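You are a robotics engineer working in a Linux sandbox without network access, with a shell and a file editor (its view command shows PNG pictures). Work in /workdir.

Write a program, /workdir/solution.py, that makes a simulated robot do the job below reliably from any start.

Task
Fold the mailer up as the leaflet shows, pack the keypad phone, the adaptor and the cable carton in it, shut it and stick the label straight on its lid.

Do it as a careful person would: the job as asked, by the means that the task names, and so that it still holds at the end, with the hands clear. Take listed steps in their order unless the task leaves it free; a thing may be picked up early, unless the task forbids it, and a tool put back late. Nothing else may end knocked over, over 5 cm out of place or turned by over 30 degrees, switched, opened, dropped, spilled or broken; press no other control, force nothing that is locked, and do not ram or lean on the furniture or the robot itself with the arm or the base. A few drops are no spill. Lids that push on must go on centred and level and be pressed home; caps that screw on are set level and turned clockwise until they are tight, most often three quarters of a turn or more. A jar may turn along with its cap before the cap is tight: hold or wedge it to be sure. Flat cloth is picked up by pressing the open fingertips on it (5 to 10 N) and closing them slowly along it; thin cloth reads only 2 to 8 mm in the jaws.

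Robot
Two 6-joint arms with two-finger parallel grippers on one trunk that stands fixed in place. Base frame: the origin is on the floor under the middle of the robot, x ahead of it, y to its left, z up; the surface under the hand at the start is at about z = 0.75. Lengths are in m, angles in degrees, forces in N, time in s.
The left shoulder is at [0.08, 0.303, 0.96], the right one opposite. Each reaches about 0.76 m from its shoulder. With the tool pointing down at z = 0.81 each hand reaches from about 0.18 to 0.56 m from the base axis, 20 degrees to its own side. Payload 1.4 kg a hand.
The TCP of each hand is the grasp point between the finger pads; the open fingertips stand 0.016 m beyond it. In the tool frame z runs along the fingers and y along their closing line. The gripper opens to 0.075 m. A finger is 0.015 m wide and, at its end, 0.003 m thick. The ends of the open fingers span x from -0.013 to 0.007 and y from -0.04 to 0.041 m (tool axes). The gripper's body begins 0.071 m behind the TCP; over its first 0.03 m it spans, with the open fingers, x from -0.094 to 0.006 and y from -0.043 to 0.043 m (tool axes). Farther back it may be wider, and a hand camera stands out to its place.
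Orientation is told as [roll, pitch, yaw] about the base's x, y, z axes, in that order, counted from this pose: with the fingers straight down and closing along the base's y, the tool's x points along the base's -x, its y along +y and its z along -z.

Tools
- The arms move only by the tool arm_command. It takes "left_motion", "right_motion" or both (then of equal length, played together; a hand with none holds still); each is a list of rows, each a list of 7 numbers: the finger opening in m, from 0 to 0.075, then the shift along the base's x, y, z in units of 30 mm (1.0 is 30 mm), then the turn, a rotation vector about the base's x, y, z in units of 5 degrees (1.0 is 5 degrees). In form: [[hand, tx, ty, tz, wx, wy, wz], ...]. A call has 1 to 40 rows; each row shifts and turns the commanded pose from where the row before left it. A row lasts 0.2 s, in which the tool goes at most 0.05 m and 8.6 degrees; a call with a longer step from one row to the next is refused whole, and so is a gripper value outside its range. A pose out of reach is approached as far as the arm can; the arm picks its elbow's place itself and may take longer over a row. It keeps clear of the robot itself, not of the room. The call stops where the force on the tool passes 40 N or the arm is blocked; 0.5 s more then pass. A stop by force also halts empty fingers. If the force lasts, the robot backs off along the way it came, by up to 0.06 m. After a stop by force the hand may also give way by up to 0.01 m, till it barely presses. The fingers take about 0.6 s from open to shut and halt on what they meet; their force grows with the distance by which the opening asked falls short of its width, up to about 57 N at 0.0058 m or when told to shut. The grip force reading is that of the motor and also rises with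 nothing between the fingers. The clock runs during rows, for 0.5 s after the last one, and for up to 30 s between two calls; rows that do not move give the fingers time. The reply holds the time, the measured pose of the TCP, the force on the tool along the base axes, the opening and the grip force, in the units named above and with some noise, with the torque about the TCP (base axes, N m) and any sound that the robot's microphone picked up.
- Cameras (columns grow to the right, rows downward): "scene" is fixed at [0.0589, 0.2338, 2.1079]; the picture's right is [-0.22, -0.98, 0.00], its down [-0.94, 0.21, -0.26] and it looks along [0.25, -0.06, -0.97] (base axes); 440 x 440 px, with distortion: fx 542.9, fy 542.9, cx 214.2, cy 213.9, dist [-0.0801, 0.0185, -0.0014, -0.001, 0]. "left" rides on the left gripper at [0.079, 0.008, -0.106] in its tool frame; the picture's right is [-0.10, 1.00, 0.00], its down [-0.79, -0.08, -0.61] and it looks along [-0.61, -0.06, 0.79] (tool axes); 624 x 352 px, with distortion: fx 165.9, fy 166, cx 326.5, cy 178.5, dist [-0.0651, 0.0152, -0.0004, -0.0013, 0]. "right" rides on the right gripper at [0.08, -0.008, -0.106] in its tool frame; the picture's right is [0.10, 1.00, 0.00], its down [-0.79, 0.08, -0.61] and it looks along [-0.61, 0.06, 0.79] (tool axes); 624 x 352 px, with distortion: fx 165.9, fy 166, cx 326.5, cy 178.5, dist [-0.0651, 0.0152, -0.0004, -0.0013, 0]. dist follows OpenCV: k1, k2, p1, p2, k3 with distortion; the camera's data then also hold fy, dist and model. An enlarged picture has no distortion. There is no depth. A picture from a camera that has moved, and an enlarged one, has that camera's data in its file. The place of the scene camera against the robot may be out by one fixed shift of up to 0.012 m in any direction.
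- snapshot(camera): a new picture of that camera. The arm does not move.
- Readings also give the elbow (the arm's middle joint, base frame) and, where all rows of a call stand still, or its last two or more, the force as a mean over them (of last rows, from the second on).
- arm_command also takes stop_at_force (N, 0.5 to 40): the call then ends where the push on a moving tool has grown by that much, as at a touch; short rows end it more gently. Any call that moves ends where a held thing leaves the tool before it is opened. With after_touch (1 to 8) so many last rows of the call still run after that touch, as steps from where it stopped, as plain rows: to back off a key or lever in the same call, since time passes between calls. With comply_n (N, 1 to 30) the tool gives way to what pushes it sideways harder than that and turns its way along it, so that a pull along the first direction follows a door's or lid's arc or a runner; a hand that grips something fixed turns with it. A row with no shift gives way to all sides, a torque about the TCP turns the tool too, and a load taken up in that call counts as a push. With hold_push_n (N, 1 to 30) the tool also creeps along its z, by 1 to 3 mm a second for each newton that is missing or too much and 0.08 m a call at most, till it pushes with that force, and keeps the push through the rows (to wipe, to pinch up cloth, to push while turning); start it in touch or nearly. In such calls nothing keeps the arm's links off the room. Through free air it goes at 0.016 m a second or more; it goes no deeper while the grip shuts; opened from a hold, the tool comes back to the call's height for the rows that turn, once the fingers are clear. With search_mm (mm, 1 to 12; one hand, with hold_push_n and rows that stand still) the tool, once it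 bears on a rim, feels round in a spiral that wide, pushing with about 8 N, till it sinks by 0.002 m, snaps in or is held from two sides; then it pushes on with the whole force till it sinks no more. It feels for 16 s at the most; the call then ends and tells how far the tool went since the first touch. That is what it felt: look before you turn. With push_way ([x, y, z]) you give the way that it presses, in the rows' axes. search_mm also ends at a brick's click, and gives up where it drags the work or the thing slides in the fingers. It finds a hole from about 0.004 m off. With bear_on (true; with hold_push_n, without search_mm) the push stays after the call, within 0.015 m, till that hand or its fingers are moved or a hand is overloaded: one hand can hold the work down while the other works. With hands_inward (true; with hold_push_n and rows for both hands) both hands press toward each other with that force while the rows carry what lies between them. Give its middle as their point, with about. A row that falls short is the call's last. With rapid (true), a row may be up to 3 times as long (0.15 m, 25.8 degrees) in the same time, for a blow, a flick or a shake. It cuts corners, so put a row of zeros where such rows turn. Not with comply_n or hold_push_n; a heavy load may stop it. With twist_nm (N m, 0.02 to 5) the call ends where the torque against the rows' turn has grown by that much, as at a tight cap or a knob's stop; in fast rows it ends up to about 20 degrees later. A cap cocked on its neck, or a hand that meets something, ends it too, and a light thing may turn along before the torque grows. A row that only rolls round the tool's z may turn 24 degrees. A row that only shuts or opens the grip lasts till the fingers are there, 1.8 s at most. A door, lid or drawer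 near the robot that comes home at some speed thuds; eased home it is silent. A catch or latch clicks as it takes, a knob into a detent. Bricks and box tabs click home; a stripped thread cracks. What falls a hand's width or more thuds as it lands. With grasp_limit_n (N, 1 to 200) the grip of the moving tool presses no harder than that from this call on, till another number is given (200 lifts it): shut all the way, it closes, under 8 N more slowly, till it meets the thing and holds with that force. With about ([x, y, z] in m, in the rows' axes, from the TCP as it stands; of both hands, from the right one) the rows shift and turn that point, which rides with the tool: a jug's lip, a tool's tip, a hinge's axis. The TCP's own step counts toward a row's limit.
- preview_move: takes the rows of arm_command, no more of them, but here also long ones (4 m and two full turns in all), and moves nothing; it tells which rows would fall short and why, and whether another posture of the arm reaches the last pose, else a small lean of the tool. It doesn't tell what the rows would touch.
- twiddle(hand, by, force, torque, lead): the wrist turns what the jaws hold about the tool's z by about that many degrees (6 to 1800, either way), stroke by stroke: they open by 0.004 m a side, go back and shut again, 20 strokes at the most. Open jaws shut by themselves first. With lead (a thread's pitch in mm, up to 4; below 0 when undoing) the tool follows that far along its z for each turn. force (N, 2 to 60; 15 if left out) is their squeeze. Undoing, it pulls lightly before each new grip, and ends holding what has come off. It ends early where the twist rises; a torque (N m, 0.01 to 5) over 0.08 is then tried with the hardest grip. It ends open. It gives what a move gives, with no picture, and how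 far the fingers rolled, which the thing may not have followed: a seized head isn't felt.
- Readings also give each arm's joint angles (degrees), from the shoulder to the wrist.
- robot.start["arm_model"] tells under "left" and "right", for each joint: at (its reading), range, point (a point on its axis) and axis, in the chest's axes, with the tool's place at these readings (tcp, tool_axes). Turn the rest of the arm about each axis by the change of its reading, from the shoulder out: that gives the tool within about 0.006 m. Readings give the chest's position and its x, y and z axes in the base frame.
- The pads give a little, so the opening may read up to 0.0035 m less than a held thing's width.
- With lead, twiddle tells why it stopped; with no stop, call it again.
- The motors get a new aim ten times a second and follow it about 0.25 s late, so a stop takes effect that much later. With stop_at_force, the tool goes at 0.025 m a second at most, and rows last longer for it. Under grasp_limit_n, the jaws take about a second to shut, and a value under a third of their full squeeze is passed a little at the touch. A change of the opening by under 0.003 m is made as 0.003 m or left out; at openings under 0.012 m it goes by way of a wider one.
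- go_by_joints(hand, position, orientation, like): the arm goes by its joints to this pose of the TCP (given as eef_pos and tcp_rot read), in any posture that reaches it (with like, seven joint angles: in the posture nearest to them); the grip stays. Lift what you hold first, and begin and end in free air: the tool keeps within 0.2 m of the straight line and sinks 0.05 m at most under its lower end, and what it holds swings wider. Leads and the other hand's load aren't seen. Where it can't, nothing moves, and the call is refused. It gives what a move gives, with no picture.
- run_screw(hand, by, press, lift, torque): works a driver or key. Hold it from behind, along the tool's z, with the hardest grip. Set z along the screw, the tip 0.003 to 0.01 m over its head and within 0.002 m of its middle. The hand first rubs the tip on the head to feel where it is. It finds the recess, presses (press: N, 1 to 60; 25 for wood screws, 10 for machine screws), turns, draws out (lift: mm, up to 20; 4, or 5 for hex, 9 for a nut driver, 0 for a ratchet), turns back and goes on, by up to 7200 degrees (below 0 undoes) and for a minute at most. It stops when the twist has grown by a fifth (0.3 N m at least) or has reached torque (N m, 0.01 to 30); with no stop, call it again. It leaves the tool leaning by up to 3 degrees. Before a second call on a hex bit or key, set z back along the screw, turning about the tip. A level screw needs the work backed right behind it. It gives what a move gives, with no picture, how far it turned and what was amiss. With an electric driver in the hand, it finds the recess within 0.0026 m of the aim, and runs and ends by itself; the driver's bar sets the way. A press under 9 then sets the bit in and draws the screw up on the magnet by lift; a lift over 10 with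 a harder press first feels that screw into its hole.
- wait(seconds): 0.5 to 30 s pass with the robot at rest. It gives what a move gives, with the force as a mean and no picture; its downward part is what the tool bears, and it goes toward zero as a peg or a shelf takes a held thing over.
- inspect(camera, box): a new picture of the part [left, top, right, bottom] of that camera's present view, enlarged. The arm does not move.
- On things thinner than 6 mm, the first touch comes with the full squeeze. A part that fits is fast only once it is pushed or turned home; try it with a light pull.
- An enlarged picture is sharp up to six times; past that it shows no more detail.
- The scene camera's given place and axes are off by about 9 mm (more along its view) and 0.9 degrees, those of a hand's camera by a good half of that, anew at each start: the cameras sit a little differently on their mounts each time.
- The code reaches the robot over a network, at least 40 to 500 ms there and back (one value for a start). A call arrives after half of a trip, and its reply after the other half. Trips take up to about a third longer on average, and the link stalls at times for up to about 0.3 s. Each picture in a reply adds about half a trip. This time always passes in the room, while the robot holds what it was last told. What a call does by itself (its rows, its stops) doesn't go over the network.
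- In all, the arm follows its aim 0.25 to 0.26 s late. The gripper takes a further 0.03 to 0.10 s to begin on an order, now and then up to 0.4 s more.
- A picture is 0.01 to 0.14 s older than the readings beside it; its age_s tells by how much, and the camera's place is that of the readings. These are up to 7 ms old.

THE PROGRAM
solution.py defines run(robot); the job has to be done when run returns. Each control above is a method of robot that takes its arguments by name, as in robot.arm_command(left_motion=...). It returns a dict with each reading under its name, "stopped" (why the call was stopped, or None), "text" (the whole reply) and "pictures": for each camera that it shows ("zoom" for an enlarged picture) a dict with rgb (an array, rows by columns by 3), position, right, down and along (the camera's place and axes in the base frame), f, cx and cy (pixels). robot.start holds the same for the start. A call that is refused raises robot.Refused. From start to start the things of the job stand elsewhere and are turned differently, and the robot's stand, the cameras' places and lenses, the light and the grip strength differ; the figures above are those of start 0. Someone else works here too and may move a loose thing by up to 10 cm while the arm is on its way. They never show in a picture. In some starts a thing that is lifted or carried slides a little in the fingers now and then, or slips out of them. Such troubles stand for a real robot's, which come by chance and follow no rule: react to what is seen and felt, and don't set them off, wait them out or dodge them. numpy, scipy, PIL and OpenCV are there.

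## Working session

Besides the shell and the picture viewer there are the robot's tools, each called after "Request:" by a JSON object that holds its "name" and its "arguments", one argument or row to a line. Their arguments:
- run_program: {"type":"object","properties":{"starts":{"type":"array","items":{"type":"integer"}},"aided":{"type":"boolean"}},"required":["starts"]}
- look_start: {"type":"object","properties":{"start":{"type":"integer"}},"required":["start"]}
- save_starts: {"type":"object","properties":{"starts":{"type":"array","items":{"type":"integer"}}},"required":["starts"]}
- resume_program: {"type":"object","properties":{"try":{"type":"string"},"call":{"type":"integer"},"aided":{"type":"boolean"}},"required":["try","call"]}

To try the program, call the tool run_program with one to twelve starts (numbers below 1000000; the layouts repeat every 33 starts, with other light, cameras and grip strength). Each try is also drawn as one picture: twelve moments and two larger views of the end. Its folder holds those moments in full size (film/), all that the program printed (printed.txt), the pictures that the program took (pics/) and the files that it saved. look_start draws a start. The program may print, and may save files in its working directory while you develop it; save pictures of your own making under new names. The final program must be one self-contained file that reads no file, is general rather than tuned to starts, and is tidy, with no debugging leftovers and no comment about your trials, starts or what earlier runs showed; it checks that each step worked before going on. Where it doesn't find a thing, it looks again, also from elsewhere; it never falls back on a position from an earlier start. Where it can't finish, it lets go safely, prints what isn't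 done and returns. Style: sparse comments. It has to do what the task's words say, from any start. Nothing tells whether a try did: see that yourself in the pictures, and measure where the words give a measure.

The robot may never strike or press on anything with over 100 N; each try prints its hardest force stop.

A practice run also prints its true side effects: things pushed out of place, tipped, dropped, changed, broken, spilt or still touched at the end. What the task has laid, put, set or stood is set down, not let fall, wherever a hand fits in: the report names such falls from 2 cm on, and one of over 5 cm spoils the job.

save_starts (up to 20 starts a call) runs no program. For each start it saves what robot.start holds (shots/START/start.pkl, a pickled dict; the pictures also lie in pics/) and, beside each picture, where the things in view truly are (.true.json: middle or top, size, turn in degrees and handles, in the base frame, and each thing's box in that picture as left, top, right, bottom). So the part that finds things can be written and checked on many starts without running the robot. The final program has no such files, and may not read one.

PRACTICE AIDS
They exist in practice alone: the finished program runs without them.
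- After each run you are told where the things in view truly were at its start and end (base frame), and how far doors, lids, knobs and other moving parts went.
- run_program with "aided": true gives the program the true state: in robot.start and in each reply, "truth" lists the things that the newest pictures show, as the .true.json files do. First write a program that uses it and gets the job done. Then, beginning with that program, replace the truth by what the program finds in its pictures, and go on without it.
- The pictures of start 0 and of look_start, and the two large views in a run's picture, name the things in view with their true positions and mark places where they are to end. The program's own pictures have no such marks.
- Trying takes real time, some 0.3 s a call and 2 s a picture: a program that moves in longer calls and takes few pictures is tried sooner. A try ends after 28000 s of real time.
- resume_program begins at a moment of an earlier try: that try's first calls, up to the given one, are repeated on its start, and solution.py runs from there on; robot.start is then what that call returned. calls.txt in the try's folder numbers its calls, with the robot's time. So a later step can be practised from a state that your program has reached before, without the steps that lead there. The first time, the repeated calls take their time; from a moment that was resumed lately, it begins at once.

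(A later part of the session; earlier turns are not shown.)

```bash
cd /workdir && cat src/d_job.py src/e_fold.py
```

```text
PARK = {"left": (0.23, 0.55, 0.98), "right": (0.25, -0.48, 0.98)}


def lean(hand, pitch=0.0, roll=0.0, yaw=0.0, swing=0.0):
    """A tool turned by yaw towards the other hand, its top leant out to its own side and to the robot,
    and the whole then swung round from that side towards the robot."""
    return rz(SIDE[hand] * swing) @ ry(-pitch) @ rx(-SIDE[hand] * roll) @ rz(-SIDE[hand] * yaw)


def parked(hand):
    return Pose(vec(*PARK[hand]), rz(SIDE[hand] * 30) @ DOWN, OPEN)


class Job:
    def __init__(self, robot):
        self.rig = Rig(robot)
        self.arm = self.rig.arm
        self.eyes = Eyes(self.rig)
        self.mailer = Mailer(Frame(0.4, 0, 0))
        self.things = things_to_pack()
        self.label = self.room = self.plan = self.relief = None
        self.ear_shift = dict.fromkeys(HANDS, 0.0)

    @property
    def frame(self):
        return self.mailer.frame

    def pose(self, *arguments, **named):
        return self.mailer.frame.pose(*arguments, **named)

    def park(self, *hands):
        away = {h: parked(h) for h in hands if np.linalg.norm(self.arm[h].aim.p - PARK[h]) > 0.002}
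        for _ in range(4):
            if not away or self.rig.move(0.04, 7.5, **away):
                break
            for hand in away:
                self.rig.nudge(hand, (0.02, 0, 0.05), 0.03)
        else:
            return
        for arm in (self.arm[h] for h in away):
            if np.linalg.norm(arm.lag) > 0.011 and not arm.bias.any():
                arm.rejoin()

    def views(self, regions, hands):
        """Pictures of these round regions of the bench, and then of the bench as these hands see it."""
        for centre, radius in regions:
            yield self.eyes.overview(centre, radius), centre, radius
        for hand, (x, y, yaw) in itertools.product(hands, ((0.36, 0.38, 0), (0.3, 0.3, -35))):
            self.rig.move(0.04, 7.5, **{hand: Pose(vec(x, SIDE[hand] * y, 1.02), rz(SIDE[hand] * yaw) @ DOWN, OPEN)})
            view = self.eyes.look(hand)
            self.park(hand)
            yield view, vec(0.48, SIDE[hand] * 0.25, BENCH), 0.3

    def find_blank(self):
        for view, _, _ in self.views([(vec(x, 0, BENCH), radius) for x, radius in ((0.45, 0.45), (0.5, 0.36), (0.45, 0.55))], HANDS):
            score, mailer = search_blank(view)
            x, _, share = fit_outline(lambda x: ([view], mailer.varied(x)), vec(0.02, 0.02, 0.1), (6, 4, 3))
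            if score > 0.6 and share > 0.3:
                self.mailer = mailer.varied(x)
                return
        raise Trouble("the flat mailer is not to be seen")

    def measure(self, names, span, variants=({},)):
        """The share of the mailer that is seen, and the best fitting variant with its place and these folds measured."""
        view = self.eyes.overview(self.frame.out((0.02, 0, 0.03)), 0.24 + span)
        relief, free = Relief(view, self.room.edge), tuple(dict.fromkeys(("lid" if self.mailer.folds["right outer"] else "back", *names)))
        rough = [guess for folds in variants
                 for guess in relief.guesses(Mailer(self.frame, self.mailer.folds | folds), free if span > 0.1 else names, span)]
        mailer, share = max((relief.match(mailer, free) for mailer in rough), key=lambda found: found[1])
        return share, mailer, relief

    def track(self, *names, variants=({},)):
        """Follows the mailer, looking farther afield if need be; says whether it was seen."""
        found = self.measure(names, 0.03, variants)
        if found[0] < 0.24:
            found = max(found, self.measure(names, 0.12, variants), key=lambda found: found[0])
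        share, mailer, self.relief = found
        if share > 0.15:
            self.mailer = mailer
        return share > 0.15

    def find(self, *names):
        """Follows the mailer with the hands out of the way."""
        self.park(*HANDS)
        if not (self.track(*names) or self.track("back", "lid", *names)):
            raise Trouble("the mailer is not to be seen")

    def see_folds(self, *names):
        """Reads these folds off the last picture of the mailer."""
        for name in names:
            self.mailer.folds[name] = self.relief.fold(self.mailer, name, range(-15, 111, 5))

    def see_front(self):
        """Reads off the last picture whether the folded front wall stands, or has sprung back."""
        self.mailer.folds["front"] = self.relief.fold(self.mailer, "front", (49, 86))
        return self.mailer.folds["front"] > 60

    def calibrate(self, frame, places):
        shots, tips = [self.eyes.take("scene", self.eyes.scene_box(self.frame.out((0.07, 0, 0)), 0.29))], []
        for hand in HANDS:
            close = []
            for u, v, z, *turn in places:
                self.rig.move(0.04, 7.5, **{hand: frame.pose((u, SIDE[hand] * v, z), lean(hand, *turn), OPEN)})
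                shots.append(self.eyes.take(hand))
                if turn[0] > 20:
                    close.append(self.eyes.take(hand, (256, 110, 396, 210)))
            px = self.eyes.finger_tips(close) if close else None
            if px is not None:
                tips.append((close[0], px))
            self.rig.nudge(hand, (0, 0, 0.06), 0.04)
            self.park(hand)
        self.mailer, misfit = self.eyes.calibrate(shots, tips, self.mailer)
        return misfit

    def touch(self, p, turn, force=(0, 0, 0)):
        """The pose of the shut fingers whose lowest corner is at the height of p."""
        R = turn @ DOWN
        return self.pose(vec(*p) + (0, 0, 0.0055 * abs(R[2, 0]) + 0.003 * abs(R[2, 1])), turn, 0, push=force)

    def drag_spots(self, hand, frames):
        """The places on the blank that this hand can follow through the frames, each with its track and pose."""
        for spot in DRAG_SPOTS:
            track = np.array([f.out(spot) for f in frames])
            if (SIDE[hand] * track[:, 1]).min() < -0.07 or track[:, 0].min() < max(0.29, self.room.edge + 0.02):
                continue
            for pitch in (5, 16, 27):
                first = self.touch(spot, rz(-self.frame.yaw) @ lean(hand, pitch, 22, 45))
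                poses = [first.shifted(p - track[0]) for p in track]
                if (self.arm[hand].reaches(*(p.shifted(0.03 * first.R[:, 2] + 0.03 * UP) for p in poses))
                        and min(self.room.clearance(hand_cloud(0) @ p.R.T + p.p) for p in poses) > 0.008):
                    yield track, poses, pitch
                    break

    def drag(self, frames):
        """Presses two fingertips, far apart, on the flat blank and slides it through the frames."""
        frames = [self.frame] + frames
        pairs = [(np.linalg.norm(a[0][0] - b[0][0]) - 0.002 * (a[2] + b[2]), a[1], b[1])
                 for a, b in itertools.product(*(list(self.drag_spots(h, frames)) for h in HANDS))
                 if (a[0] - b[0])[:, 1].min() > 0.11]
        if not pairs:
            return False
        ways, move = dict(zip(HANDS, max(pairs, key=lambda pair: pair[0])[1:])), self.rig.move
        move(0.04, 7.5, **{h: way[0].shifted(0.08 * UP) for h, way in ways.items()})
        moved = move(0.012, **{h: [way[0].shifted(0.01 * UP), way[0], way[0].pushing(-6 * UP)] for h, way in ways.items()})
        for k in range(1, len(frames)):
            for _ in range(3):
                light = [h for h in HANDS if moved and self.arm[h].force[2] < 3]
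                for hand in light:
                    ways[hand] = [pose.shifted(-0.003 * UP) for pose in ways[hand]]
                    moved &= self.rig.nudge(hand, -0.003 * UP)
            pulls = {h: 3.2 * (way[k].p - way[k - 1].p) / max(0.004, np.linalg.norm(way[k].p - way[k - 1].p)) for h, way in ways.items()}
            moved = moved and move(0.012, **{h: [pose.pushing(pulls[h] - 6 * UP) for pose in way[k - 1:k + 1]] for h, way in ways.items()})
        for _ in range(2):
            if moved and max(np.linalg.norm(self.arm[h].lag[:2]) for h in HANDS) > 0.004:
                for hand in HANDS:
                    self.arm[hand].lean_in(2, (1, 1, 0))
                moved = move(0.012, **{h: self.arm[h].aim for h in HANDS})
        for hand in HANDS:
            self.rig.relax(hand)
        ends = {h: arm.aim.eased().shifted(-arm.lag * (1, 1, 0)) for h, arm in self.arm.items()}
        move(0.015, **{h: [end.pushing(-6 * UP), end, end.shifted(0.015 * UP)] for h, end in ends.items()})
        move(0.04, **{h: end.shifted(0.1 * UP) for h, end in ends.items()})
        self.park(*HANDS)
        return True


DRAG_SPOTS = [(u, s * v, Mailer.CARD) for u, v in ((0, 0.2), (0, 0.13), (0, 0.06), (-0.085, 0.115), (-0.09, 0.05), (0.085, 0.115),
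                                                   (0.09, 0.04), (0.18, 0.11), (0.17, 0.04), (0.245, 0.04)) for s in (1, -1)]
ROUGH = ((-0.02, 0.06, 0.12, 10, 10, 30), (0.0, 0.12, 0.12, 0, 25, 90))
FINE = ((0.0, 0.22, 0.09, 0, 10, 90), (0.08, 0.15, 0.09, 25, 30, 70), (-0.02, 0.12, 0.09, 0, 40, 90),
        (-0.11, 0.02, 0.07, 5, 10, 80), (-0.04, -0.03, 0.09, 30, 20, 40), (-0.07, 0.15, 0.06, -5, -10, 0),
        (0.0, 0.08, 0.08, 30, 0, -20), (-0.02, 0.02, 0.04, 15, 0, 0))


FRONT_CREASE, BACK_CREASE = vec(-0.054, 0, 0.0015), vec(0.054, 0, 0.0015)


def rolled(side):
    return {f"{side} outer": 90, f"{side} top": 81, f"{side} inner": 99, f"{side} front ear": 90, f"{side} back ear": 90}


class Folder(Job):
    def finger(self, p, turn, w=0.0, side=(1, 0, 0), push=(0, 0, 0)):
        """The pose that puts the end of the pad on that side at p."""
        y = np.sign((turn @ DOWN)[:, 1] @ vec(*side)) * w / 2
        return self.pose(p, turn, w, (0, y, TIP), push)

    def hold(self, hand, u, v, turn, force=20, over=0.07):
        on, arm = self.touch((u, v, Mailer.CARD), turn), self.arm[hand]
        self.rig.move(0.04, 7.5, **{hand: on.shifted(over * UP)})
        self.rig.move(0.015, **{hand: [on.shifted(0.006 * UP), on, on.pushing(-0.6 * force * UP)]})
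        on = on.shifted(-arm.lag * UP)
        return any(self.rig.move(0.015, **{hand: on.pushing(-share * force * UP)}) for share in (1, 0.75, 0.5))

    def let_go(self, hand, way=0.09 * UP):
        free = self.arm[hand].aim.eased()
        self.rig.relax(hand)
        self.rig.move(0.025, **{hand: [free, free.shifted(0.1 * way), free.shifted(way)]})

    def release(self, hand, w=0.026):
        free = self.arm[hand].aim.eased()
        self.rig.move(0.01, **{hand: free})
        self.rig.move(0.01, rest=1, **{hand: free.opened(w)})
        self.let_go(hand, -0.09 * free.R[:, 2] + 0.02 * UP)

    def leave(self, *hands):
        """Takes these hands off the mailer and out of the way."""
        for hand in hands:
            if not self.arm[hand].aim.w and self.arm[hand].aim.p[2] < BENCH + 0.075:
                self.release(hand)
        self.park(*hands)

    def squeeze(self, hand):
        return self.rig.reply[hand + "_grasp_force"]

    def pinches(self, hand):
        return not self.arm[hand].aim.w and 0.001 < self.arm[hand].reading.w < 0.012

    def pry_front(self, u):
        """With one finger on the floor and one at the edge, cracks the front crease; says whether the edge came along."""
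        def span(angle=0, w=OPEN, far=0, near=0, z=0):
            gap = min(OPEN, w + 0.003)
            pose = self.finger((u, 0.06, Mailer.CARD + z), lean("left", 2.5 - angle, 0, 90), gap, push=(far / 8, 0, -far))
            return pose.pushing(-near * UP, (0, -gap / 2, TIP)).opened(w)

        move, held = self.rig.move, False
        move(0.04, 7.5, left=span(z=0.04))
        self.rig.follow("left", [span(z=0.008)], 0.015, 0)
        move(0.004, left=[span(), span(far=2, near=1), span(far=6, near=2), span(far=15, near=4)])
        for w in OPEN - 0.0032 * np.arange(1, 6):
            move(1, rest=1, left=span(0, w, 17, 4))
            if self.squeeze("left") > 10.5:
                break
        for angles in ((8, 16, 22), (28, 34)):
            move(1, 8.4, left=[span(angle, w, 19, -4) for angle in angles])
            if self.squeeze("left") < 1.5:
                break
            held = True
        self.rig.relax("left")
        move(0.01, left=[span(angles[-1], w), span(angles[-1], w, z=0.006), span(25, z=0.02), span(10, z=0.07)])
        return held

    def on_front(self, hand, angle, w=0.0, reach=0.036, floor=0, v=0.055, roll=18):
        """Fingers astride the front wall, which stands at this angle on a floor raised about the back crease.

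        A wide opening is taken up by the far finger, which keeps the hand off the robot's deck.
        """
        flat = self.pose(FRONT_CREASE + (-reach, SIDE[hand] * v, max(0.0, w / 2 - 0.015)), lean(hand, 90, roll, 90), w)
        return self.frame.swung(self.frame.swung(flat, FRONT_CREASE, ry(angle)), BACK_CREASE, ry(floor))

    def under_front(self, u, z):
        return self.finger((u, -0.055, z), lean("right", 34, 18, 90, 8), 0.07, (-1, 0, 0))

    def scoop_front(self):
        """With the back wall held down, slips a finger under the front wall; says whether it could pinch it."""
        move, follow = self.rig.move, self.rig.follow
        move(0.04, 7.5, right=self.under_front(-0.128, 0.05))
        self.hold("left", 0.088, 0.07, lean("left", -3, 42, 90))
        follow("right", [self.under_front(-0.128, 0.012)], most=0)
        z = 0.0065
        for u in (-0.126, -0.116, -0.105):
            move(0.005, right=self.under_front(u, z))
            if self.arm["right"].force[2] > 7:
                z += 0.002
                move(right=self.under_front(u, z))
        follow("right", [self.on_front("right", 48, 0.06, 0.047), self.on_front("right", 54, 0.028)], 0.006, 2)
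        move(0.008, rest=3, right=self.on_front("right", 54))
        self.rig.relax("right")
        if self.pinches("right"):
            self.mailer.folds["front"] = 50
            return True
        self.release("right")
        self.let_go("left")
        return False

    def crack_back(self):
        """Lifts the floor by the front wall to crack the back crease, then folds the front wall up."""
        move = self.rig.move
        self.rig.follow("right", [self.on_front("right", 54 - 0.68 * f, floor=f) for f in (12, 25, 40, 55, 70)], within=0.004)
        self.rig.relax("right")
        move(0.012, right=[self.on_front("right", 54 - 0.68 * f, floor=f) for f in (55, 40, 25)])
        self.let_go("left", vec(0, 0.06, 0.09))
        # drawn back, so that the lid rises clear of whatever its end touches
        drawn = [self.on_front("right", a, floor=f).shifted(-0.014 * self.frame.R[:, 0]) for a, f in ((37, 25), (47, 12))]
        move(0.01, right=drawn + [self.on_front("right", a) for a in (54, 70, 88, 108)])
        move(0.01, right=[self.on_front("right", a) for a in (85, 68, 54)])
        self.mailer.folds["back"] = 23
        self.track("back")

    def on_lid(self, angle, w=0.03, v=0.072, behind=0.0015, reach=0.122):
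        """Fingers astride the left wing, or shut, with the end of the lower one behind the lid."""
        along, back = vec(cos(angle), 0, sin(angle)), vec(sin(angle), 0, -cos(angle))
        roll = np.interp(angle, (25, 50, 100, 150), (60, 72, 72, 45))
        axis = lean("left", 0, roll, 0, np.interp(angle, (40, 80), (10 + 150 * max(0, self.frame.o[1]), 6)))[:, 2]
        y = unit(cross(axis, ry(max(0, angle - 90)) @ along if w else ry(min(0, angle - 75)) @ back))
        turn = np.column_stack([cross(y, axis), y, axis])
        p = BACK_CREASE + (0, v, 0) + reach * along + behind * back
        return self.finger(p, turn, w, back) if w else self.pose(p, turn, 0, (0.006, 0, TIP))

    def tilt_back(self):
        """With the floor held down, folds the back wall up by the lid till it stays at half height."""
        move, follow, pinched = self.rig.move, self.rig.follow, self.pinches("right")
        hold_floor = functools.partial(self.hold, "right", -0.03, -0.06, lean("right", 24, 33, 90), 14, 0.11)
        if not pinched:
            hold_floor()
            self.track("back")
        low = np.clip(self.mailer.folds["back"] - 3, 8, 24)
        behind = min(0.024, 0.122 * sin(low) - 0.007)
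        outside = self.on_lid(low, 0.05, 0.148, min(0.012, behind))
        move(0.04, 7.5, left=outside.shifted(0.07 * UP))
        move(0.012, left=[outside, self.on_lid(low, 0.05, 0.115, behind), self.on_lid(low + 7, 0.045, 0.09, 0.025)])
        if pinched:
            move(0.008, right=[self.on_front("right", 54, 0.03), self.on_front("right", 57, 0.07, 0.045)])
            away = self.on_front("right", 57, 0.07, 0.074)
            move(0.03, right=[away, away.shifted(0.06 * UP)])
            hold_floor()
        move(0.012, left=self.on_lid(32, 0.045, 0.075, 0.015))
        follow("left", [self.on_lid(a, 0.045) for a in (46, 62, 78, 95, 112)], 0.015, within=0.008)
        self.rig.relax("left")
        move(0.02, left=[self.on_lid(a, 0.045) for a in (95, 78, 62, 48)] + [self.on_lid(46, 0.045, 0.15, 0.008)])
        self.let_go("right", 0.11 * UP)
        self.mailer.folds["back"] = 49

    def raise_back(self):
        """With the side held down, folds the back wall far over, so that it springs back to upright."""
        move, follow, start = self.rig.move, self.rig.follow, self.mailer.folds["back"] - 5
        move(0.04, 7.5, left=self.on_lid(start, 0, 0.155, 0.008))
        self.hold("right", 0, -0.175, lean("right", 5, 20, 0), 19, 0.11)
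        move(0.015, left=[self.on_lid(start, 0, 0.1, 0.022), self.on_lid(start + 16, 0, 0.072, 0.012)])
        sweep = ((78, 0.072, 0.122, 0), (96, 0.06, 0.122, 0), (114, 0.045, 0.122, 1), (130, 0.03, 0.115, 2), (142, 0.03, 0.098, 4),
                 (150, 0.03, 0.088, 7), (153, 0.03, 0.084, 13))
        follow("left", [self.on_lid(a, 0, v, reach=r).pushing(-f * UP) for a, v, r, f in sweep], 0.015, 4, 0.03)
        self.rig.relax("left")
        u, _, z = self.frame.into(self.arm["left"].aim.point()) - BACK_CREASE
        back = ((148, 0.03, 0.085), (135, 0.04, 0.09), (120, 0.05, 0.1), (100, 0.06, 0.11), (80, 0.07, 0.12))
        move(0.02, left=[self.on_lid(a, 0, v, reach=r) for a, v, r in back if a < max(90, np.degrees(np.arctan2(z, u)) + 5)])
        self.let_go("left", self.frame.R @ vec(0, 0.09, 0.02))
        self.let_go("right", 0.12 * UP)
        self.mailer.folds["back"] = 80

    def grip(self, hand, angle, w=0.0, reach=0.034):
        return self.on_front(hand, angle, w, reach, v=0.04, roll=32)

    def take_front(self, hand):
        """Pinches the front wall, from higher up where the robot's deck is in the way, and stands it up."""
        self.see_front()
        angle, move = self.mailer.folds["front"], self.rig.move
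        edge = FRONT_CREASE + ry(angle) @ (-0.062, 0, 0)
        for steeper in range(0, 21, 5):
            way = [self.frame.swung(self.grip(hand, angle, w, reach), edge, ry(steeper)) for w, reach in ((OPEN, 0.072), (0.06, 0.046))]
            way += [self.grip(hand, angle + steeper + 4, 0.03), self.grip(hand, angle + steeper + 6)]
            if self.arm[hand].reaches(*way):
                break
        if not move(0.04, 7.5, **{hand: way[0].shifted(0.05 * UP)}):
            return
        self.rig.follow(hand, way[:1], 0.02, 0)
        move(0.01, **{hand: way[1:3]})
        move(0.008, rest=3, **{hand: way[3]})
        if self.pinches(hand):
            self.stand_front(hand, 84)

    def stand_front(self, hand, angle, force=12):
        self.rig.move(0.01, **{hand: self.grip(hand, angle).pushing(-force * UP)})
        self.mailer.folds["front"] = angle

    def on_panel(self, name, folds, flat, turn, push=0.0):
        """The shut fingers at a point given on the flat blank, carried along with this panel by these folds."""
        R, t = Mailer(self.frame, self.mailer.folds | folds).placements()[name]
        return self.pose(self.frame.into(R @ vec(*flat) + t), turn, 0).pushing(push * R[:, 2])

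    def fold_ear(self, hand, wall, loose=False):
        name, s = f"{hand} {wall} ear", 1 if wall == "back" else -1

        def at(fold, out=None, behind=0.004, push=0.0):
            out = out or np.interp(fold, (10, 50, 100, 140), (0.041, 0.035, 0.035, 0.04))
            turn = lean(hand, np.interp(fold, (45, 110), (46, 33)), 22, 90) if wall == "back" else lean(hand, 12, 25, -55)
            give = np.interp(fold, (95, 170), (0, 20 * loose))
            return self.on_panel(name, {name: fold, wall: self.mailer.folds[wall] - give}, (s * 0.088, SIDE[hand] * (0.0922 + out), -behind), turn, push)

        first = at(-5, 0.07, 0.018)
        self.rig.move(0.04, 7.5, **{hand: first.shifted(self.frame.R @ vec(-0.02, SIDE[hand] * 0.03, 0.09))})
        self.rig.move(0.015, **{hand: [first, at(-5, 0.043, 0.017)]})
        self.rig.follow(hand, [at(a, push=1.2) for a in (25, 50, 75, 100, 125, 148, 172 if wall == "back" else 166)], most=1.8, within=0.008)
        self.rig.relax(hand)
        self.rig.move(0.015, **{hand: [at(a) for a in (145, 120, 95, 70)] + [at(65, 0.07, 0.01)]})
        self.rig.move(0.04, **{hand: self.arm[hand].aim.shifted(self.frame.R @ vec(-0.01, SIDE[hand] * 0.02, 0.08))})
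        self.mailer.folds[name] = 86

    def stand_back(self):
        move, rest = self.rig.move, self.mailer.folds["back"] - 6
        outside = self.on_lid(rest, 0, 0.16, 0.01)
        move(0.04, 7.5, left=outside.shifted(0.04 * UP))
        move(0.02, left=[outside, self.on_lid(rest, 0, 0.09, 0.02)] + [self.on_lid(a, 0, 0.072) for a in (rest + 12, 85, 96)])
        move(0.02, left=[self.on_lid(78, 0, 0.072, 0.01), self.on_lid(76, 0, 0.165, 0.01)])
        self.mailer.folds["back"] = 82

    def on_side(self, hand, outer, over=0, w=0.0, roll=0, reach=0.04, behind=0.004):
        """The leading fingertip on the inner wall, which is rolled so far over the outer wall."""
        folds = {f"{hand} outer": outer, f"{hand} top": over / 2, f"{hand} inner": over / 2}
        R, t = Mailer(self.frame, folds).placements()[f"{hand} inner"]
        p = self.frame.into(R @ vec(0, SIDE[hand] * (0.1656 + reach), -behind) + t)
        return self.finger(p, lean(hand, 32, roll), w, (0, -SIDE[hand], 0))

    def raise_side(self, hand):
        """Tips the mailer to get under the side, and sweeps it upright; says whether it went up freely."""
        move, holder, s = self.rig.move, OTHER[hand], SIDE[hand]
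        level = self.arm[holder].aim.eased()
        tipped = self.frame.swung(level, (0, -s * 0.11, 0), rx(s * 10))
        outside = self.on_side(hand, 14, roll=45, reach=0.085)
        move(0.04, 7.5, **{hand: outside.shifted(0.07 * UP)})
        move(0.01, **{holder: [level, tipped]})
        move(0.015, **{hand: [outside, self.on_side(hand, 16, roll=48, reach=0.048), self.on_side(hand, 26, roll=55, reach=0.044)]})
        move(0.01, **{holder: [level, level.pushing(-12 * UP)]})
        sweep = [self.on_side(hand, a, roll=r) for a, r in ((42, 55), (58, 50), (74, 40), (90, 25))]
        if self.rig.follow(hand, sweep, within=0.005):
            return True
        self.rig.relax(hand)
        move(0.02, **{hand: [*sweep[1::-1], self.on_side(hand, 30, roll=50, reach=0.09), outside.shifted(0.09 * UP)]})
        return False

    def on_wall(self, hand, w=0.0, z=0.015, v=0.0923, push=(0, 0, 0)):
        return self.pose((0.004, SIDE[hand] * v, z), lean(hand, 32), w, push=vec(*push) * (1, SIDE[hand], 1))

    def roll_side(self, hand):
        """Rolls the inner wall over the ears and pushes its tabs home; says whether it had the side in hand."""
        move = self.rig.move
        path = [self.on_side(hand, 92, a, w, roll) for a, w, roll in
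                ((22, 0, 15), (45, 0.02, 8), (68, 0.048, 4), (90, 0.068, 0), (112, 0.068, 0), (135, 0.064, 0))]
        for _ in range(3):
            self.rig.follow(hand, path, most=8, within=0.005)
            if self.arm[hand].force[2] < 12:
                break
            self.rig.relax(hand)
            path = [pose.shifted(SIDE[hand] * 0.005 * self.frame.R[:, 1]) for pose in path[-4:]]
        move(0.008, **{hand: [self.on_wall(hand, 0.058, 0.03, 0.088, (0, 2, -1)), self.on_wall(hand, 0.056, 0.018, push=(0, 2, -1))]})
        self.rig.relax(hand)
        self.rig.clicks = 0
        for attempt in range(4):
            if attempt:
                move(0.01, rest=1, **{hand: [self.on_wall(hand, z=0.016), self.on_wall(hand, 0.04, 0.018)]})
            move(1, rest=3, **{hand: self.on_wall(hand, z=0.018, push=-3 * UP)})
            if self.arm[hand].reading.w < 0.005:
                return False
            move(1, rest=4, options={"grasp_limit_n": 8}, **{hand: self.on_wall(hand, z=0.018, push=-6 * UP)})
            move(0.005, rest=4, **{hand: self.on_wall(hand, z=0.014, push=-17 * UP)})
            move(0.005, rest=2, options={"grasp_limit_n": 200}, **{hand: self.on_wall(hand, z=0.012, push=-12 * UP)})
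            move(rest=1, **{hand: self.arm[hand].aim})
            if self.rig.clicks:
                break
        else:
            raise Trouble(f"the tabs of the {hand} wall did not click home")
        self.mailer.folds |= rolled(hand)
        return True

    def track_walls(self):
        self.track(*(() if self.mailer.folds["left outer"] else ("back",)))

    def carry(self, hand, frame):
        """Moves the mailer, held by this hand, to another place; says whether it is still in hand."""
        here, old = self.arm[hand].aim.eased(), self.frame
        if not old.near(frame, 0.008, 3):
            there = Pose(frame.out(old.into(here.p)), frame.R @ old.R.T @ here.R, here.w)
            self.rig.move(0.015, **{hand: [here, here.shifted(0.008 * UP), there.shifted(0.008 * UP)]})
            self.rig.follow(hand, [there.shifted(0.006 * UP)], most=1)
            self.rig.relax(hand)
            self.rig.move(0.015, **{hand: [there, there.pushing(-12 * UP)]})
            self.mailer.frame = frame
        self.track_walls()
        return self.pinches(hand) and self.frame.near(frame, 0.025, 8)

    def secure(self, hand, stage, take):
        """Has this hand alone hold the mailer, by that grip, at the place that is planned for this stage."""
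        for _ in range(5):
            if not self.pinches(hand):
                take(hand)
            if self.pinches(hand):
                self.leave(OTHER[hand])
                if self.carry(hand, Frame(*self.plan[stage])):
                    return
            self.leave(hand)
            self.track_walls()
        raise Trouble("the mailer could not be taken in hand")

    def on_ears(self, hand, u=0.0065, z=0.012, w=0.0, push=(0, 0, 0)):
        return self.pose((u + self.ear_shift[hand], SIDE[hand] * 0.0922, z), lean(hand, 32), w, push=push)

    def straddle_ears(self, hand, u, z):
        self.rig.move(0.04, 7.5, **{hand: self.on_ears(hand, -0.02, 0.1, 0.036)})
        self.rig.follow(hand, [self.on_ears(hand, 0.0, 0.072, 0.036)], 0.02, 0)
        self.rig.follow(hand, [self.on_ears(hand, u, z, 0.036)], 0.012, 0, 0.0025)

    def clamp_ears(self, hand):
        """Takes both ears of one side in one light pinch, slides it down till the walls stand, and grips."""
        def slid(mm, push):
            return self.on_ears(hand, 0.012 - 0.001 * mm, 0.022 - 0.0013 * mm, push=push)

        move, slide = self.rig.move, 0.0
        self.straddle_ears(hand, 0.012, 0.022)
        for limit in (6, 7.5, 5):
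            move(1, rest=6, options={"grasp_limit_n": limit}, **{hand: slid(0, (0, 0, 0))})
            if self.squeeze(hand) < 18:
                break
        for _ in range(7):
            seen = self.mailer.folds["back"] = self.measure(("back",), 0.02)[1].folds["back"]
            if seen > 84.6 or slide > 13:
                break
            slide += np.clip(0.6 * (86 - seen), 1, 3.5)
            move(0.0015, **{hand: slid(slide, (-1, 0, -2))})
        for limit in (200, 45, 200):
            move(0.003, rest=3, options={"grasp_limit_n": limit}, **{hand: self.arm[hand].aim})
            if self.squeeze(hand) > 35 and limit == 200:
                break
        move(0.003, **{hand: slid(slide, -min(12, 0.35 * self.squeeze(hand)) * UP)})

    def front_stands(self, hand):
        """Whether the last picture shows the front wall still held up by the ears in this hand."""
        stands = self.see_front()
        if not stands:
            self.ear_shift[hand] = max(-0.005, self.ear_shift[hand] - 0.003)
        return stands

    def walls_stand(self, hand, within):
        if not self.front_stands(hand):
            return False
        if self.mailer.folds["back"] < 80:
            self.ear_shift[hand] = min(0.005, self.ear_shift[hand] + 0.003)
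        return abs(self.mailer.folds["back"] - 86) < within

    def take_ears(self, hand):
        self.straddle_ears(hand, 0.0065, 0.012)
        self.rig.move(0.01, rest=3, **{hand: self.on_ears(hand)})
        self.rig.move(0.01, **{hand: self.on_ears(hand, push=-12 * UP)})
```

```bash
cd /workdir && cat dev.py && cat build.sh && cat src/c_map.py
```

```text
# ---------------- development only ----------------
import base64, pickle, zlib, traceback
import time, builtins
np.set_printoptions(precision=3, suppress=True, linewidth=200)
_log = open('log.txt', 'w')


def print(*a, **k):
    builtins.print(*a, **k, file=_log, flush=True)


Top = Job
while Top.__subclasses__(): Top = Top.__subclasses__()[0]


def freeze(o):
    if isinstance(o, Job): return ('@', 'Job', freeze(vars(o) | {'relief': None}))
    if isinstance(o, Spy): return ('@spy',)
    if isinstance(o, dict): return {k: freeze(v) for k, v in o.items() if k not in ('pictures', 'truth', 'text')}
    if isinstance(o, list): return [freeze(v) for v in o]
    if type(o).__name__ in ('Rig', 'Arm', 'Pose', 'Frame', 'Eyes', 'View', 'Mailer', 'Job', 'Thing', 'Room', 'Map'):
        d = {k: v for k, v in vars(o).items() if not (type(o).__name__ == 'Eyes' and k == 'rig') and k not in ('log', 'hue')}
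        if 'relief' in d: d['relief'] = None
        if 'rgb' in d: d['rgb'] = None
        if type(o).__name__ == 'Map': d = {k: d[k] for k in ('x', 'y', 'cell')}
        return ('@', type(o).__name__, freeze(d))
    return o


def thaw(o, spy):
    if isinstance(o, tuple) and len(o) and isinstance(o[0], str) and o[0] == '@spy': return spy
    if isinstance(o, tuple) and len(o) and isinstance(o[0], str) and o[0] == '@':
        x = object.__new__(Top if o[1] == "Job" else globals()[o[1]]); vars(x).update(thaw(o[2], spy))
        if o[1] == 'Pose' and 'push' in vars(x): x.load = np.r_[x.push, cross(TIP * x.R[:, 2], x.push)]
        return x
    if isinstance(o, dict): return {k: thaw(v, spy) for k, v in o.items()}
    if isinstance(o, list): return [thaw(v, spy) for v in o]
    return o


class Spy:
    def __init__(s, robot):
        s.r = robot; s.start = robot.start; s.Refused = robot.Refused; s.n = 0; s.parts = {}; s.seen = []; s.note(robot.start)
        s.job = None; s.fmax = 0

    def note(s, r):
        s.clock = r.get('clock') or getattr(s, 'clock', 0)
        for t in r.get('truth') or []: s.parts[t['name']] = t
        if r.get('truth'): s.seen = [t['name'] for t in r['truth']]

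    def __getattr__(s, name):
        f = getattr(s.r, name)

        def call(**k):
            r = f(**k); s.n += 1; s.note(r)
            if r['stopped']: print('  [%d] STOP' % s.n, r['stopped'][:200], r.get('left_contact_force'), r.get('right_contact_force'))
            for l in r['text'].split('\n'):
                if name == 'arm_command' and l.strip() and not l.startswith(('clock', 'left_', 'right_', 'chest', 'left joints', 'right joints', 'stops so far', 'stopped in')): print('  [%d] >>' % s.n, l[:220])
            return r
        return call


SPY = None
ONLY = []


def ckpt(name):
    pickle.dump((SPY.n, freeze(SPY.job), SPY.parts), open('ck_%s.pkl' % name, 'wb')); print('== ckpt', name, 'call', SPY.n)


def say(tag='', *hands):
    s, j = SPY, SPY.job
    f = j.mailer.frame; out = '%d %s' % (s.n, tag)
    for h in hands:
        a = j.rig.arm[h]
        out += ' %s%s F%s w%.0f' % (h[0].upper(), np.round(f.into(a.actual.point()) * 1000).astype(int), np.round(a.force @ f.R).astype(int), a.reading.w * 1000) + (' g%.0f' % j.rig.reply[h + '_grasp_force'] if j.rig.reply[h + '_grasp_force'] > 2 and a.reading.w > .001 else '')
    if 'mailer' in s.parts:
        m = s.parts['mailer']
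        out += ' m%s %.0f' % (np.round(f.into(m['centre']) * 1000).astype(int), wrap(m['yaw'] + 90 - f.yaw)) + (' t%.0f' % m['tilt'] if m['tilt'] else '')
        out += ' ' + ' '.join('%s=%.0f' % (''.join(x[0] for x in n.split()[1:]) + ('g' if 'wing' in n else ''), s.parts[n]['now']) for n in sorted(s.seen) if 'now' in s.parts[n] and abs(s.parts[n]['now']) > 1.4 and (not ONLY or any(o in n for o in ONLY)))
    print(out.replace('[ ', '[').replace('[ ', '[').replace('   ', ' ').replace('  ', ' '))


def zoom(c=(0, 0, 0.03), r=0.17):
    return SPY.job.eyes.overview(SPY.job.mailer.frame.out(c), r)


def begin(robot):
    global SPY
    SPY = Spy(robot)
    if STATE:
        SPY.n, frozen, parts = pickle.loads(zlib.decompress(base64.b64decode(STATE)))
        SPY.parts = parts | SPY.parts
        SPY.job = thaw(frozen, SPY); SPY.job.eyes.rig = SPY.job.rig; SPY.job.arm = SPY.job.rig.arm
        if not hasattr(SPY.job.eyes, 'tones'): SPY.job.eyes.tones = {c: View(p).tone() for c, p in robot.start['pictures'].items()}
    else:
        SPY.job = Top(SPY)
    return SPY.job


def cheat(gauge=(0.010, -0.002)):
    m = SPY.parts['mailer']; j = SPY.job
    j.mailer = Mailer(Frame(m['centre'][0] - gauge[0], m['centre'][1] - gauge[1], wrap(m['yaw'] + 90)), j.mailer.folds)


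import sys
QUIET = [False]
_move = Rig.move


def _logged(self, *a, **k):
    ok = _move(self, *a, **k)
    f = sys._getframe(1)
    while f.f_code.co_name in ('nudge', '<lambda>', 'go', '<genexpr>'): f = f.f_back
    if not QUIET[0] and f.f_code.co_name not in ('park', 'calibrate'):
        say('%s+%d' % (f.f_code.co_name[:9], f.f_lineno - f.f_code.co_firstlineno), *[h for h in HANDS if h in k])
    return ok


Rig.move = _logged


_track = Job.track


def _tracked(self, *a, **k):
    r = _track(self, *a, **k); f = self.frame
    print('   track', np.round(f.o[:2] * 1000), '%.1f' % f.yaw, {n: round(self.mailer.folds[n]) for n in a}, r); say('seen')
    return r


Job.track = _tracked


def watch(cls, name, show=None):
    f = getattr(cls, name)

    def g(self, *a, **k):
        r = f(self, *a, **k)
        print('   .%s' % name, *(show(self, r, *a) if show else [r])); return r
    setattr(cls, name, g)


def true_of(name, frame=None):
    t = SPY.parts.get(name)
    if not t: return '-'
    m = SPY.parts['mailer']; f = SPY.job.frame
    if frame == 'box':
        F = Frame(*m['centre'][:2], m['yaw'] + 90); return '%s %.0f t%.0f' % (np.round(F.into(t['centre']) * 1000).astype(int), wrap(t['yaw'] + 90 - F.yaw), t['tilt'])
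    return '%s %.0f t%.0f' % (np.round(frame.into(t['centre']) * 1000).astype(int), wrap(t['yaw'] + 90 - frame.yaw, 180), t['tilt'])


def P3(f): return '(%.3f %.3f %.0f)' % tuple(f.place if isinstance(f, Frame) else f)


watch(Job, 'find_blank', lambda j, r: [P3(j.frame), true_of('mailer', j.frame)])
watch(Job, 'calibrate', lambda j, r, *a: [np.round(r, 1), P3(j.frame), true_of('mailer', j.frame)])
watch(Job, 'measure', lambda j, r, *a: ['%.2f' % r[0], P3(r[1].frame), 'err', true_of('mailer', r[1].frame), {n: round(float(r[1].folds[n]), 1) for n in ('back', 'lid', *a[0])}, [SPY.parts.get('mailer %s' % n, {}).get('now') for n in ('back wall', 'lid', 'front wall')]])
watch(Job, 'see_folds', lambda j, r, *a: ['%s %d/%.0f' % (n, j.mailer.folds[n], now(n.replace('wing', 'lid wing').replace('tuck', 'tuck flap'))) for n in a])
watch(Thing, 'in_place')
watch(Rig, 'previews')
_cover = Relief.cover
MEAS = []


def dump(view, mailer, names, span, kind='meas'):
    d = {k: v for k, v in vars(view).items() if k not in ('log', 'hue', 'rgb')}
    pickle.dump((SPY.n, cv2.imencode('.png', view.rgb[..., ::-1])[1], d, SPY.job.eyes.tones['scene'], mailer.frame.place, dict(mailer.folds), names, span, dict(SPY.parts)),
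                open('%s_%03d.pkl' % (kind, SPY.n), 'wb'))


def _covered(relief, mailer, names, span):
    if SPY.n not in MEAS: MEAS.append(SPY.n); dump(relief.view, SPY.job.mailer, names, span)
    return _cover(relief, mailer, names, span)


Relief.cover = _covered


_fit_label = fit_label


def fit_label(view, frame, z, spread, reaches):
    if z == LID: dump(view, Mailer(frame), (), 0, 'lab')
    r = _fit_label(view, frame, z, spread, reaches); print('   .fit_label', P3(r[0]), '%.4f %.2f' % r[1:]); return r


watch(Room, 'plan', lambda j, r, *a: ['%.1f' % r[0], *map(P3, r[1].values()), [t.name for t in r[3]], 'edge %.3f' % j.edge])
watch(Thing, 'search', lambda t, r, *a: [t.name, a[3], '%.2f' % r[0], P3(r[1]), true_of(t.name, r[1])])
watch(Packer, 'pick', lambda j, r, t, *a: [r, t.name, a, 'w%.0f' % (1000 * j.arm['left'].reading.w)])
watch(Packer, 'set_down', lambda j, r, t, *a: [r, t.name, true_of(t.name, 'box')])
for _n in ('scoop_front', 'raise_side', 'roll_side', 'carry', 'travel', 'draw'): watch(Worker, _n)
watch(Packer, 'pack', lambda j, r, t: [t.name, true_of(t.name, 'box')])
watch(Folder, 'pry_front', lambda j, r, u: [r, u])
watch(Job, 'see_front', lambda j, r: [r, now('front wall')])
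watch(Folder, 'front_stands', lambda j, r, h: [r, now('front wall'), j.ear_shift])
watch(Arm, 'rejoin', lambda a, r: [a.name])
_park = Job.park
PARKED = []


def _parked(self, *hands):
    away = [h for h in hands if np.linalg.norm(self.arm[h].aim.p - PARK[h]) > 0.002]
    _park(self, *hands)
    if away: print('   ~park', *('%s%s' % (h[0], np.round(self.arm[h].lag * 1000).astype(int)) for h in away))


Job.park = _parked
watch(Labeller, 'find_label', lambda j, r: [P3(j.label), true_of('label', j.label)])
watch(Labeller, 'pinch_label', lambda j, r: [r, P3(j.label), true_of('label', j.label), j.squeeze('right'), j.arm['right'].reading.w])
watch(Labeller, 'peel_label', lambda j, r, z: [r, true_of('label', j.label), j.squeeze('right')])
watch(Labeller, 'see_label', lambda j, r, z: [r and (np.round(j.frame.into(r.o) * 1000), '%.1f' % wrap(r.yaw - j.frame.yaw)), true_of('label', 'box')])
watch(Labeller, 'press_label', lambda j, r, *z: [true_of('label', 'box')])


def now(n): return SPY.parts.get('mailer ' + n, {}).get('now', np.nan)


FAILED = {
    'fold_ends': lambda: now('back wall') < 60 or now('front wall') < 25,
    'fold_left_ears': lambda: min(now('left back ear'), now('left front ear')) < 80,
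    'fold_right_ears': lambda: min(now('right back ear'), now('right front ear')) < 80,
    'fold_left_side': lambda: now('left outer wall') < 85,
    'fold_right_side': lambda: now('right outer wall') < 85,
    'shut': lambda: now('lid') < 70,
}


def steps(robot, first=None, last=None):
    j = begin(robot)
    if STATE and j.room and j.mailer.folds['back']: j.track()
    t0 = time.time(); names = [s.__name__ for s in j.steps()]; res = 'all steps'
    for step in j.steps()[names.index(first) if first else 0:names.index(last) + 1 if last else None]:
        try: step()
        except Exception:
            print('#### FAIL', step.__name__, traceback.format_exc()[-700:]); res = 'exception in ' + step.__name__; break
        print('####', step.__name__, 'call', SPY.n, 't=%.0f' % SPY.clock, 'real %.0f' % (time.time() - t0)); say('####'); ckpt(step.__name__)
        if FAILED.get(step.__name__, bool)(): print('#### ABORT', step.__name__); res = 'bad after ' + step.__name__; break
    builtins.print(res)
    if res != 'all steps':
        try: j.stand_clear()
        except Exception: print('#### extra', traceback.format_exc()[-500:])
    return j
#!/bin/bash
# build.sh final | build.sh [run# ckptname]
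cd /workdir
if [ "$1" = final ]; then cat src/*.py > solution.py; python3 -m py_compile solution.py; exit; fi
python3 - "$@" <<'P'
import sys,glob,base64,zlib,pickle
st=''
if len(sys.argv)>2:
    run=sorted(glob.glob("/workdir/runs/"+(sys.argv[1] if "_" in sys.argv[1] else "%03d_*"%int(sys.argv[1]))))[-1]
    raw=open(run+'/ck_%s.pkl'%sys.argv[2],'rb').read(); st=base64.b64encode(zlib.compress(raw)).decode()
    print('resume',run.split('/')[-1],'call',pickle.loads(raw)[0])
src=''.join(open(f).read() for f in sorted(glob.glob('/workdir/src/*.py')))
open('/workdir/solution.py','w').write(src+open('/workdir/dev.py').read()+'\nSTATE=%r\n'%st+open('/workdir/exp.py').read())
P
python3 -m py_compile solution.py


def corners_of(u0, u1, v0, v1, z=0.0):
    return np.array([(u0, v0, z), (u1, v0, z), (u1, v1, z), (u0, v1, z)])


def oblong(length, width, grow=0.0):
    return -length / 2 - grow, length / 2 + grow, -width / 2 - grow, width / 2 + grow


class Map:
    """A picture laid out flat at some height over the bench, with its colours sorted."""

    def __init__(self, view, centre, radius, cell, z=0.0):
        steps = cell * np.arange(-int(radius / cell), int(radius / cell) + 1)
        self.x, self.y = np.meshgrid(centre[0] + steps, centre[1] + steps, indexing="ij")
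        px = view.project(np.dstack([self.x, self.y, np.full_like(self.x, BENCH + z)]))
        hue = view.sample(view.hue, px)
        self.cell, self.seen = cell, view.shows(px)
        self.light = view.sample(view.log, px)[..., 1]
        self.warm = ramp(hue[..., 1] - hue[..., 0], 0.26, 0.44) * self.seen
        self.green = ramp(hue[..., 0], 0.05, 0.13) * ramp(hue.sum(2), -0.12, -0.02) * self.seen
        self.red = cv2.blur(hue[..., 0] + 0.48 * hue[..., 1], (3, 3)) < -0.035
        self.wood = (hue[..., 1] - hue[..., 0] > 0.56) & self.seen
        self.cold = (1 - self.warm) * self.seen
        self.plain = self.cold * (1 - self.green)
        self.white = self.plain * ramp(self.light, -0.05, 0.15)
        self.dark = self.plain * ramp(self.light, 0.25, 0.05)

    def cells(self, P):
        return (np.asarray(P)[..., :2] - (self.x[0, 0], self.y[0, 0])) / self.cell

    def painted(self, *polygons):
        mask = np.zeros(self.x.shape, np.uint8)
        for corners in polygons:
            cv2.fillPoly(mask, [np.round(self.cells(corners)[:, ::-1] * 8).astype(np.int32)], 1, shift=3)
        return mask > 0

    def mean(self, layer, frame, box):
        return layer[self.painted(frame.out(corners_of(*box)))].mean()

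    def match(self, parts, yaws):
        """The frame in which these (layer, box, box to leave out) fit best, and their mean fit."""
        n = int(max(np.hypot(*corners_of(*box)[:, :2].T).max() for _, box, _ in parts) / self.cell) + 1
        grid, best = self.cell * np.moveaxis(np.mgrid[-n:n + 1, -n:n + 1], 0, 2), (-1.0,)
        for yaw in yaws:
            u, v = np.moveaxis(grid @ rz(yaw)[:2, :2], 2, 0)

            def inside(u0, u1, v0, v1):
                return ramp(np.min([u - u0, u1 - u, v - v0, v1 - v], 0), -self.cell / 2, self.cell / 2)

            score = 0
            for layer, box, hole in parts:
                kernel = inside(*box) - (inside(*hole) if hole else 0)
                score += cv2.filter2D(layer.astype(np.float32), -1, kernel / kernel.sum(), borderType=cv2.BORDER_CONSTANT)
            peak = np.unravel_index(score.argmax(), score.shape)
            best = max(best, (score[peak] / len(parts), self.x[peak], self.y[peak], yaw))
        return best[0], Frame(*best[1:])


class Thing:
    """One of the things to pack: its body's size, its colour, the least fit that tells it, and the length of its pins."""

    def __init__(self, name, size, colour, least, pins=0.0):
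        self.name, self.colour, self.least, self.pins = name, colour, least, pins
        self.length, self.width, self.height = size
        self.frame, self.doubts = None, 0

    def box(self, grow=0.0):
        u0, u1, v0, v1 = oblong(self.length, self.width, grow)
        return u0, u1 + self.pins, v0, v1

    def fingers(self):
        return oblong(0.04, self.width + 0.044)

    def match(self, top, yaws, colour, others=()):
        body = oblong(self.length, self.width)
        taken = top.painted(*(other.frame.out(corners_of(*other.box(0.003))) for other in others if other.frame))
        return top.match([(getattr(top, colour) * ~taken, body, None), (top.warm, oblong(self.length, self.width, 0.014), body)], yaws)

    def search(self, view, centre, radius, colour, others):
        """How well the thing fits in at best, and its frame there, which points to the end with the pins."""
        _, rough = self.match(Map(view, centre, radius, 0.004, self.height / 2), range(-90, 90, 10), colour, others)
        top, u, v = Map(view, rough.o, 0.09, 0.0015, self.height / 2), self.length / 2 + 0.008, self.width / 2 + 0.008
        score, frame = self.match(top, rough.yaw + np.arange(-12, 13, 2), colour, others)
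        both = [Frame(*frame.o[:2], frame.yaw + turn) for turn in (0, 180)]
        ends = [top.mean(top.warm, f, (u, u + 0.01, -0.013, 0.013)) for f in both]
        free = min(max(ends) if self.pins else min(ends), *(top.mean(top.warm, f, (-u, u, v, v + 0.01)) for f in both))
        return score - 0.2 * (1 - free), both[np.argmin(ends)]

    def in_place(self, view):
        score, frame = self.match(Map(view, self.frame.o, 0.11, 0.003, self.height / 2), self.frame.yaw + np.arange(-24, 25, 6), "cold")
        return score > 0.72 and frame.near(self.frame, 0.022, 15)


def things_to_pack():
    return [Thing("keypad phone", (0.108, 0.047, 0.017), "plain", 0.69), Thing("adaptor", (0.052, 0.038, 0.023), "white", 0.81, 0.02),
            Thing("cable carton", (0.064, 0.042, 0.018), "green", 0.75)]


LABEL = (0.064, 0.09)
FEEDER_HEIGHT = 0.075
FEEDER = (-0.032, 0.112, -0.061, 0.061)


def search_label(view, centre, radius):
    """The white label with its dark feeder behind it."""
    top, sheet = Map(view, centre, radius, 0.004, FEEDER_HEIGHT), oblong(*LABEL)
    paper = cv2.morphologyEx(top.plain - top.dark, cv2.MORPH_CLOSE, np.ones((3, 3), np.uint8))
    return top.match([(paper, sheet, None), (top.dark, (0.036, 0.1, -0.055, 0.055), None),
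                      (1 - paper, oblong(*LABEL, 0.012), sheet)], range(-90, 91, 6))


def fit_label(view, frame, z, spread, reaches):
    """Fits the label's edges; gives its frame, its height, and the share of its edges that was found."""
    corners = corners_of(*oblong(*LABEL))
    s = np.linspace(0.06, 0.94, 16)[:, None]
    edge = np.concatenate([a + s * (b - a) for a, b in zip(corners, np.roll(corners, -1, 0))])
    way = np.repeat(np.roll(corners, -1, 0) - corners, len(s), 0) / 100
    whiteness = view.log[..., 2]

    def shown(x, P=edge):
        return view.project(frame.out(P @ expm(x[3:]).T + x[:3] + (0, 0, z)))

    x = np.zeros(6)
    for reach in reaches:
        px = shown(x)
        normal = (shown(x, edge + way) - px)[:, ::-1] * (-1, 1)
        normal *= np.sign(((px - px.mean(0)) * normal).sum(1))[:, None] / np.linalg.norm(normal, axis=1)[:, None]
        steps = np.arange(-reach - 2, reach + 2.1, 0.5)
        line = np.exp(view.sample(whiteness, px[:, None] + normal[:, None] * steps[:, None]))
        paper = np.percentile(line[:, :len(steps) // 2], 85)
        drop = (np.minimum(line[:, :-8], paper) - line[:, 8:]) / paper
        strong = (drop > 0.6 * drop.max(1, keepdims=True)) & (drop > 0.15)
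        last = drop.shape[1] - 1 - strong[:, ::-1].argmax(1)
        near = strong & (np.arange(drop.shape[1]) > last[:, None] - 10)
        found = near.any(1)
        offset = (near * drop) @ steps[4:-4] / np.maximum((near * drop).sum(1), 1e-6)
        seen = px + normal * offset[:, None]

        def misses(x):
            return np.r_[((shown(x) - seen) * normal).sum(1) * found, 2 * x / spread]

        x = least_squares(misses, x, x_scale=spread, loss="cauchy", f_scale=max(1.0, reach / 6)).x
    share = (found & (abs(misses(x)[:-6]) < 1.5)).mean()
    return Frame(*frame.out(x[:3])[:2], frame.yaw + np.degrees(x[5])), z + x[2], share
```

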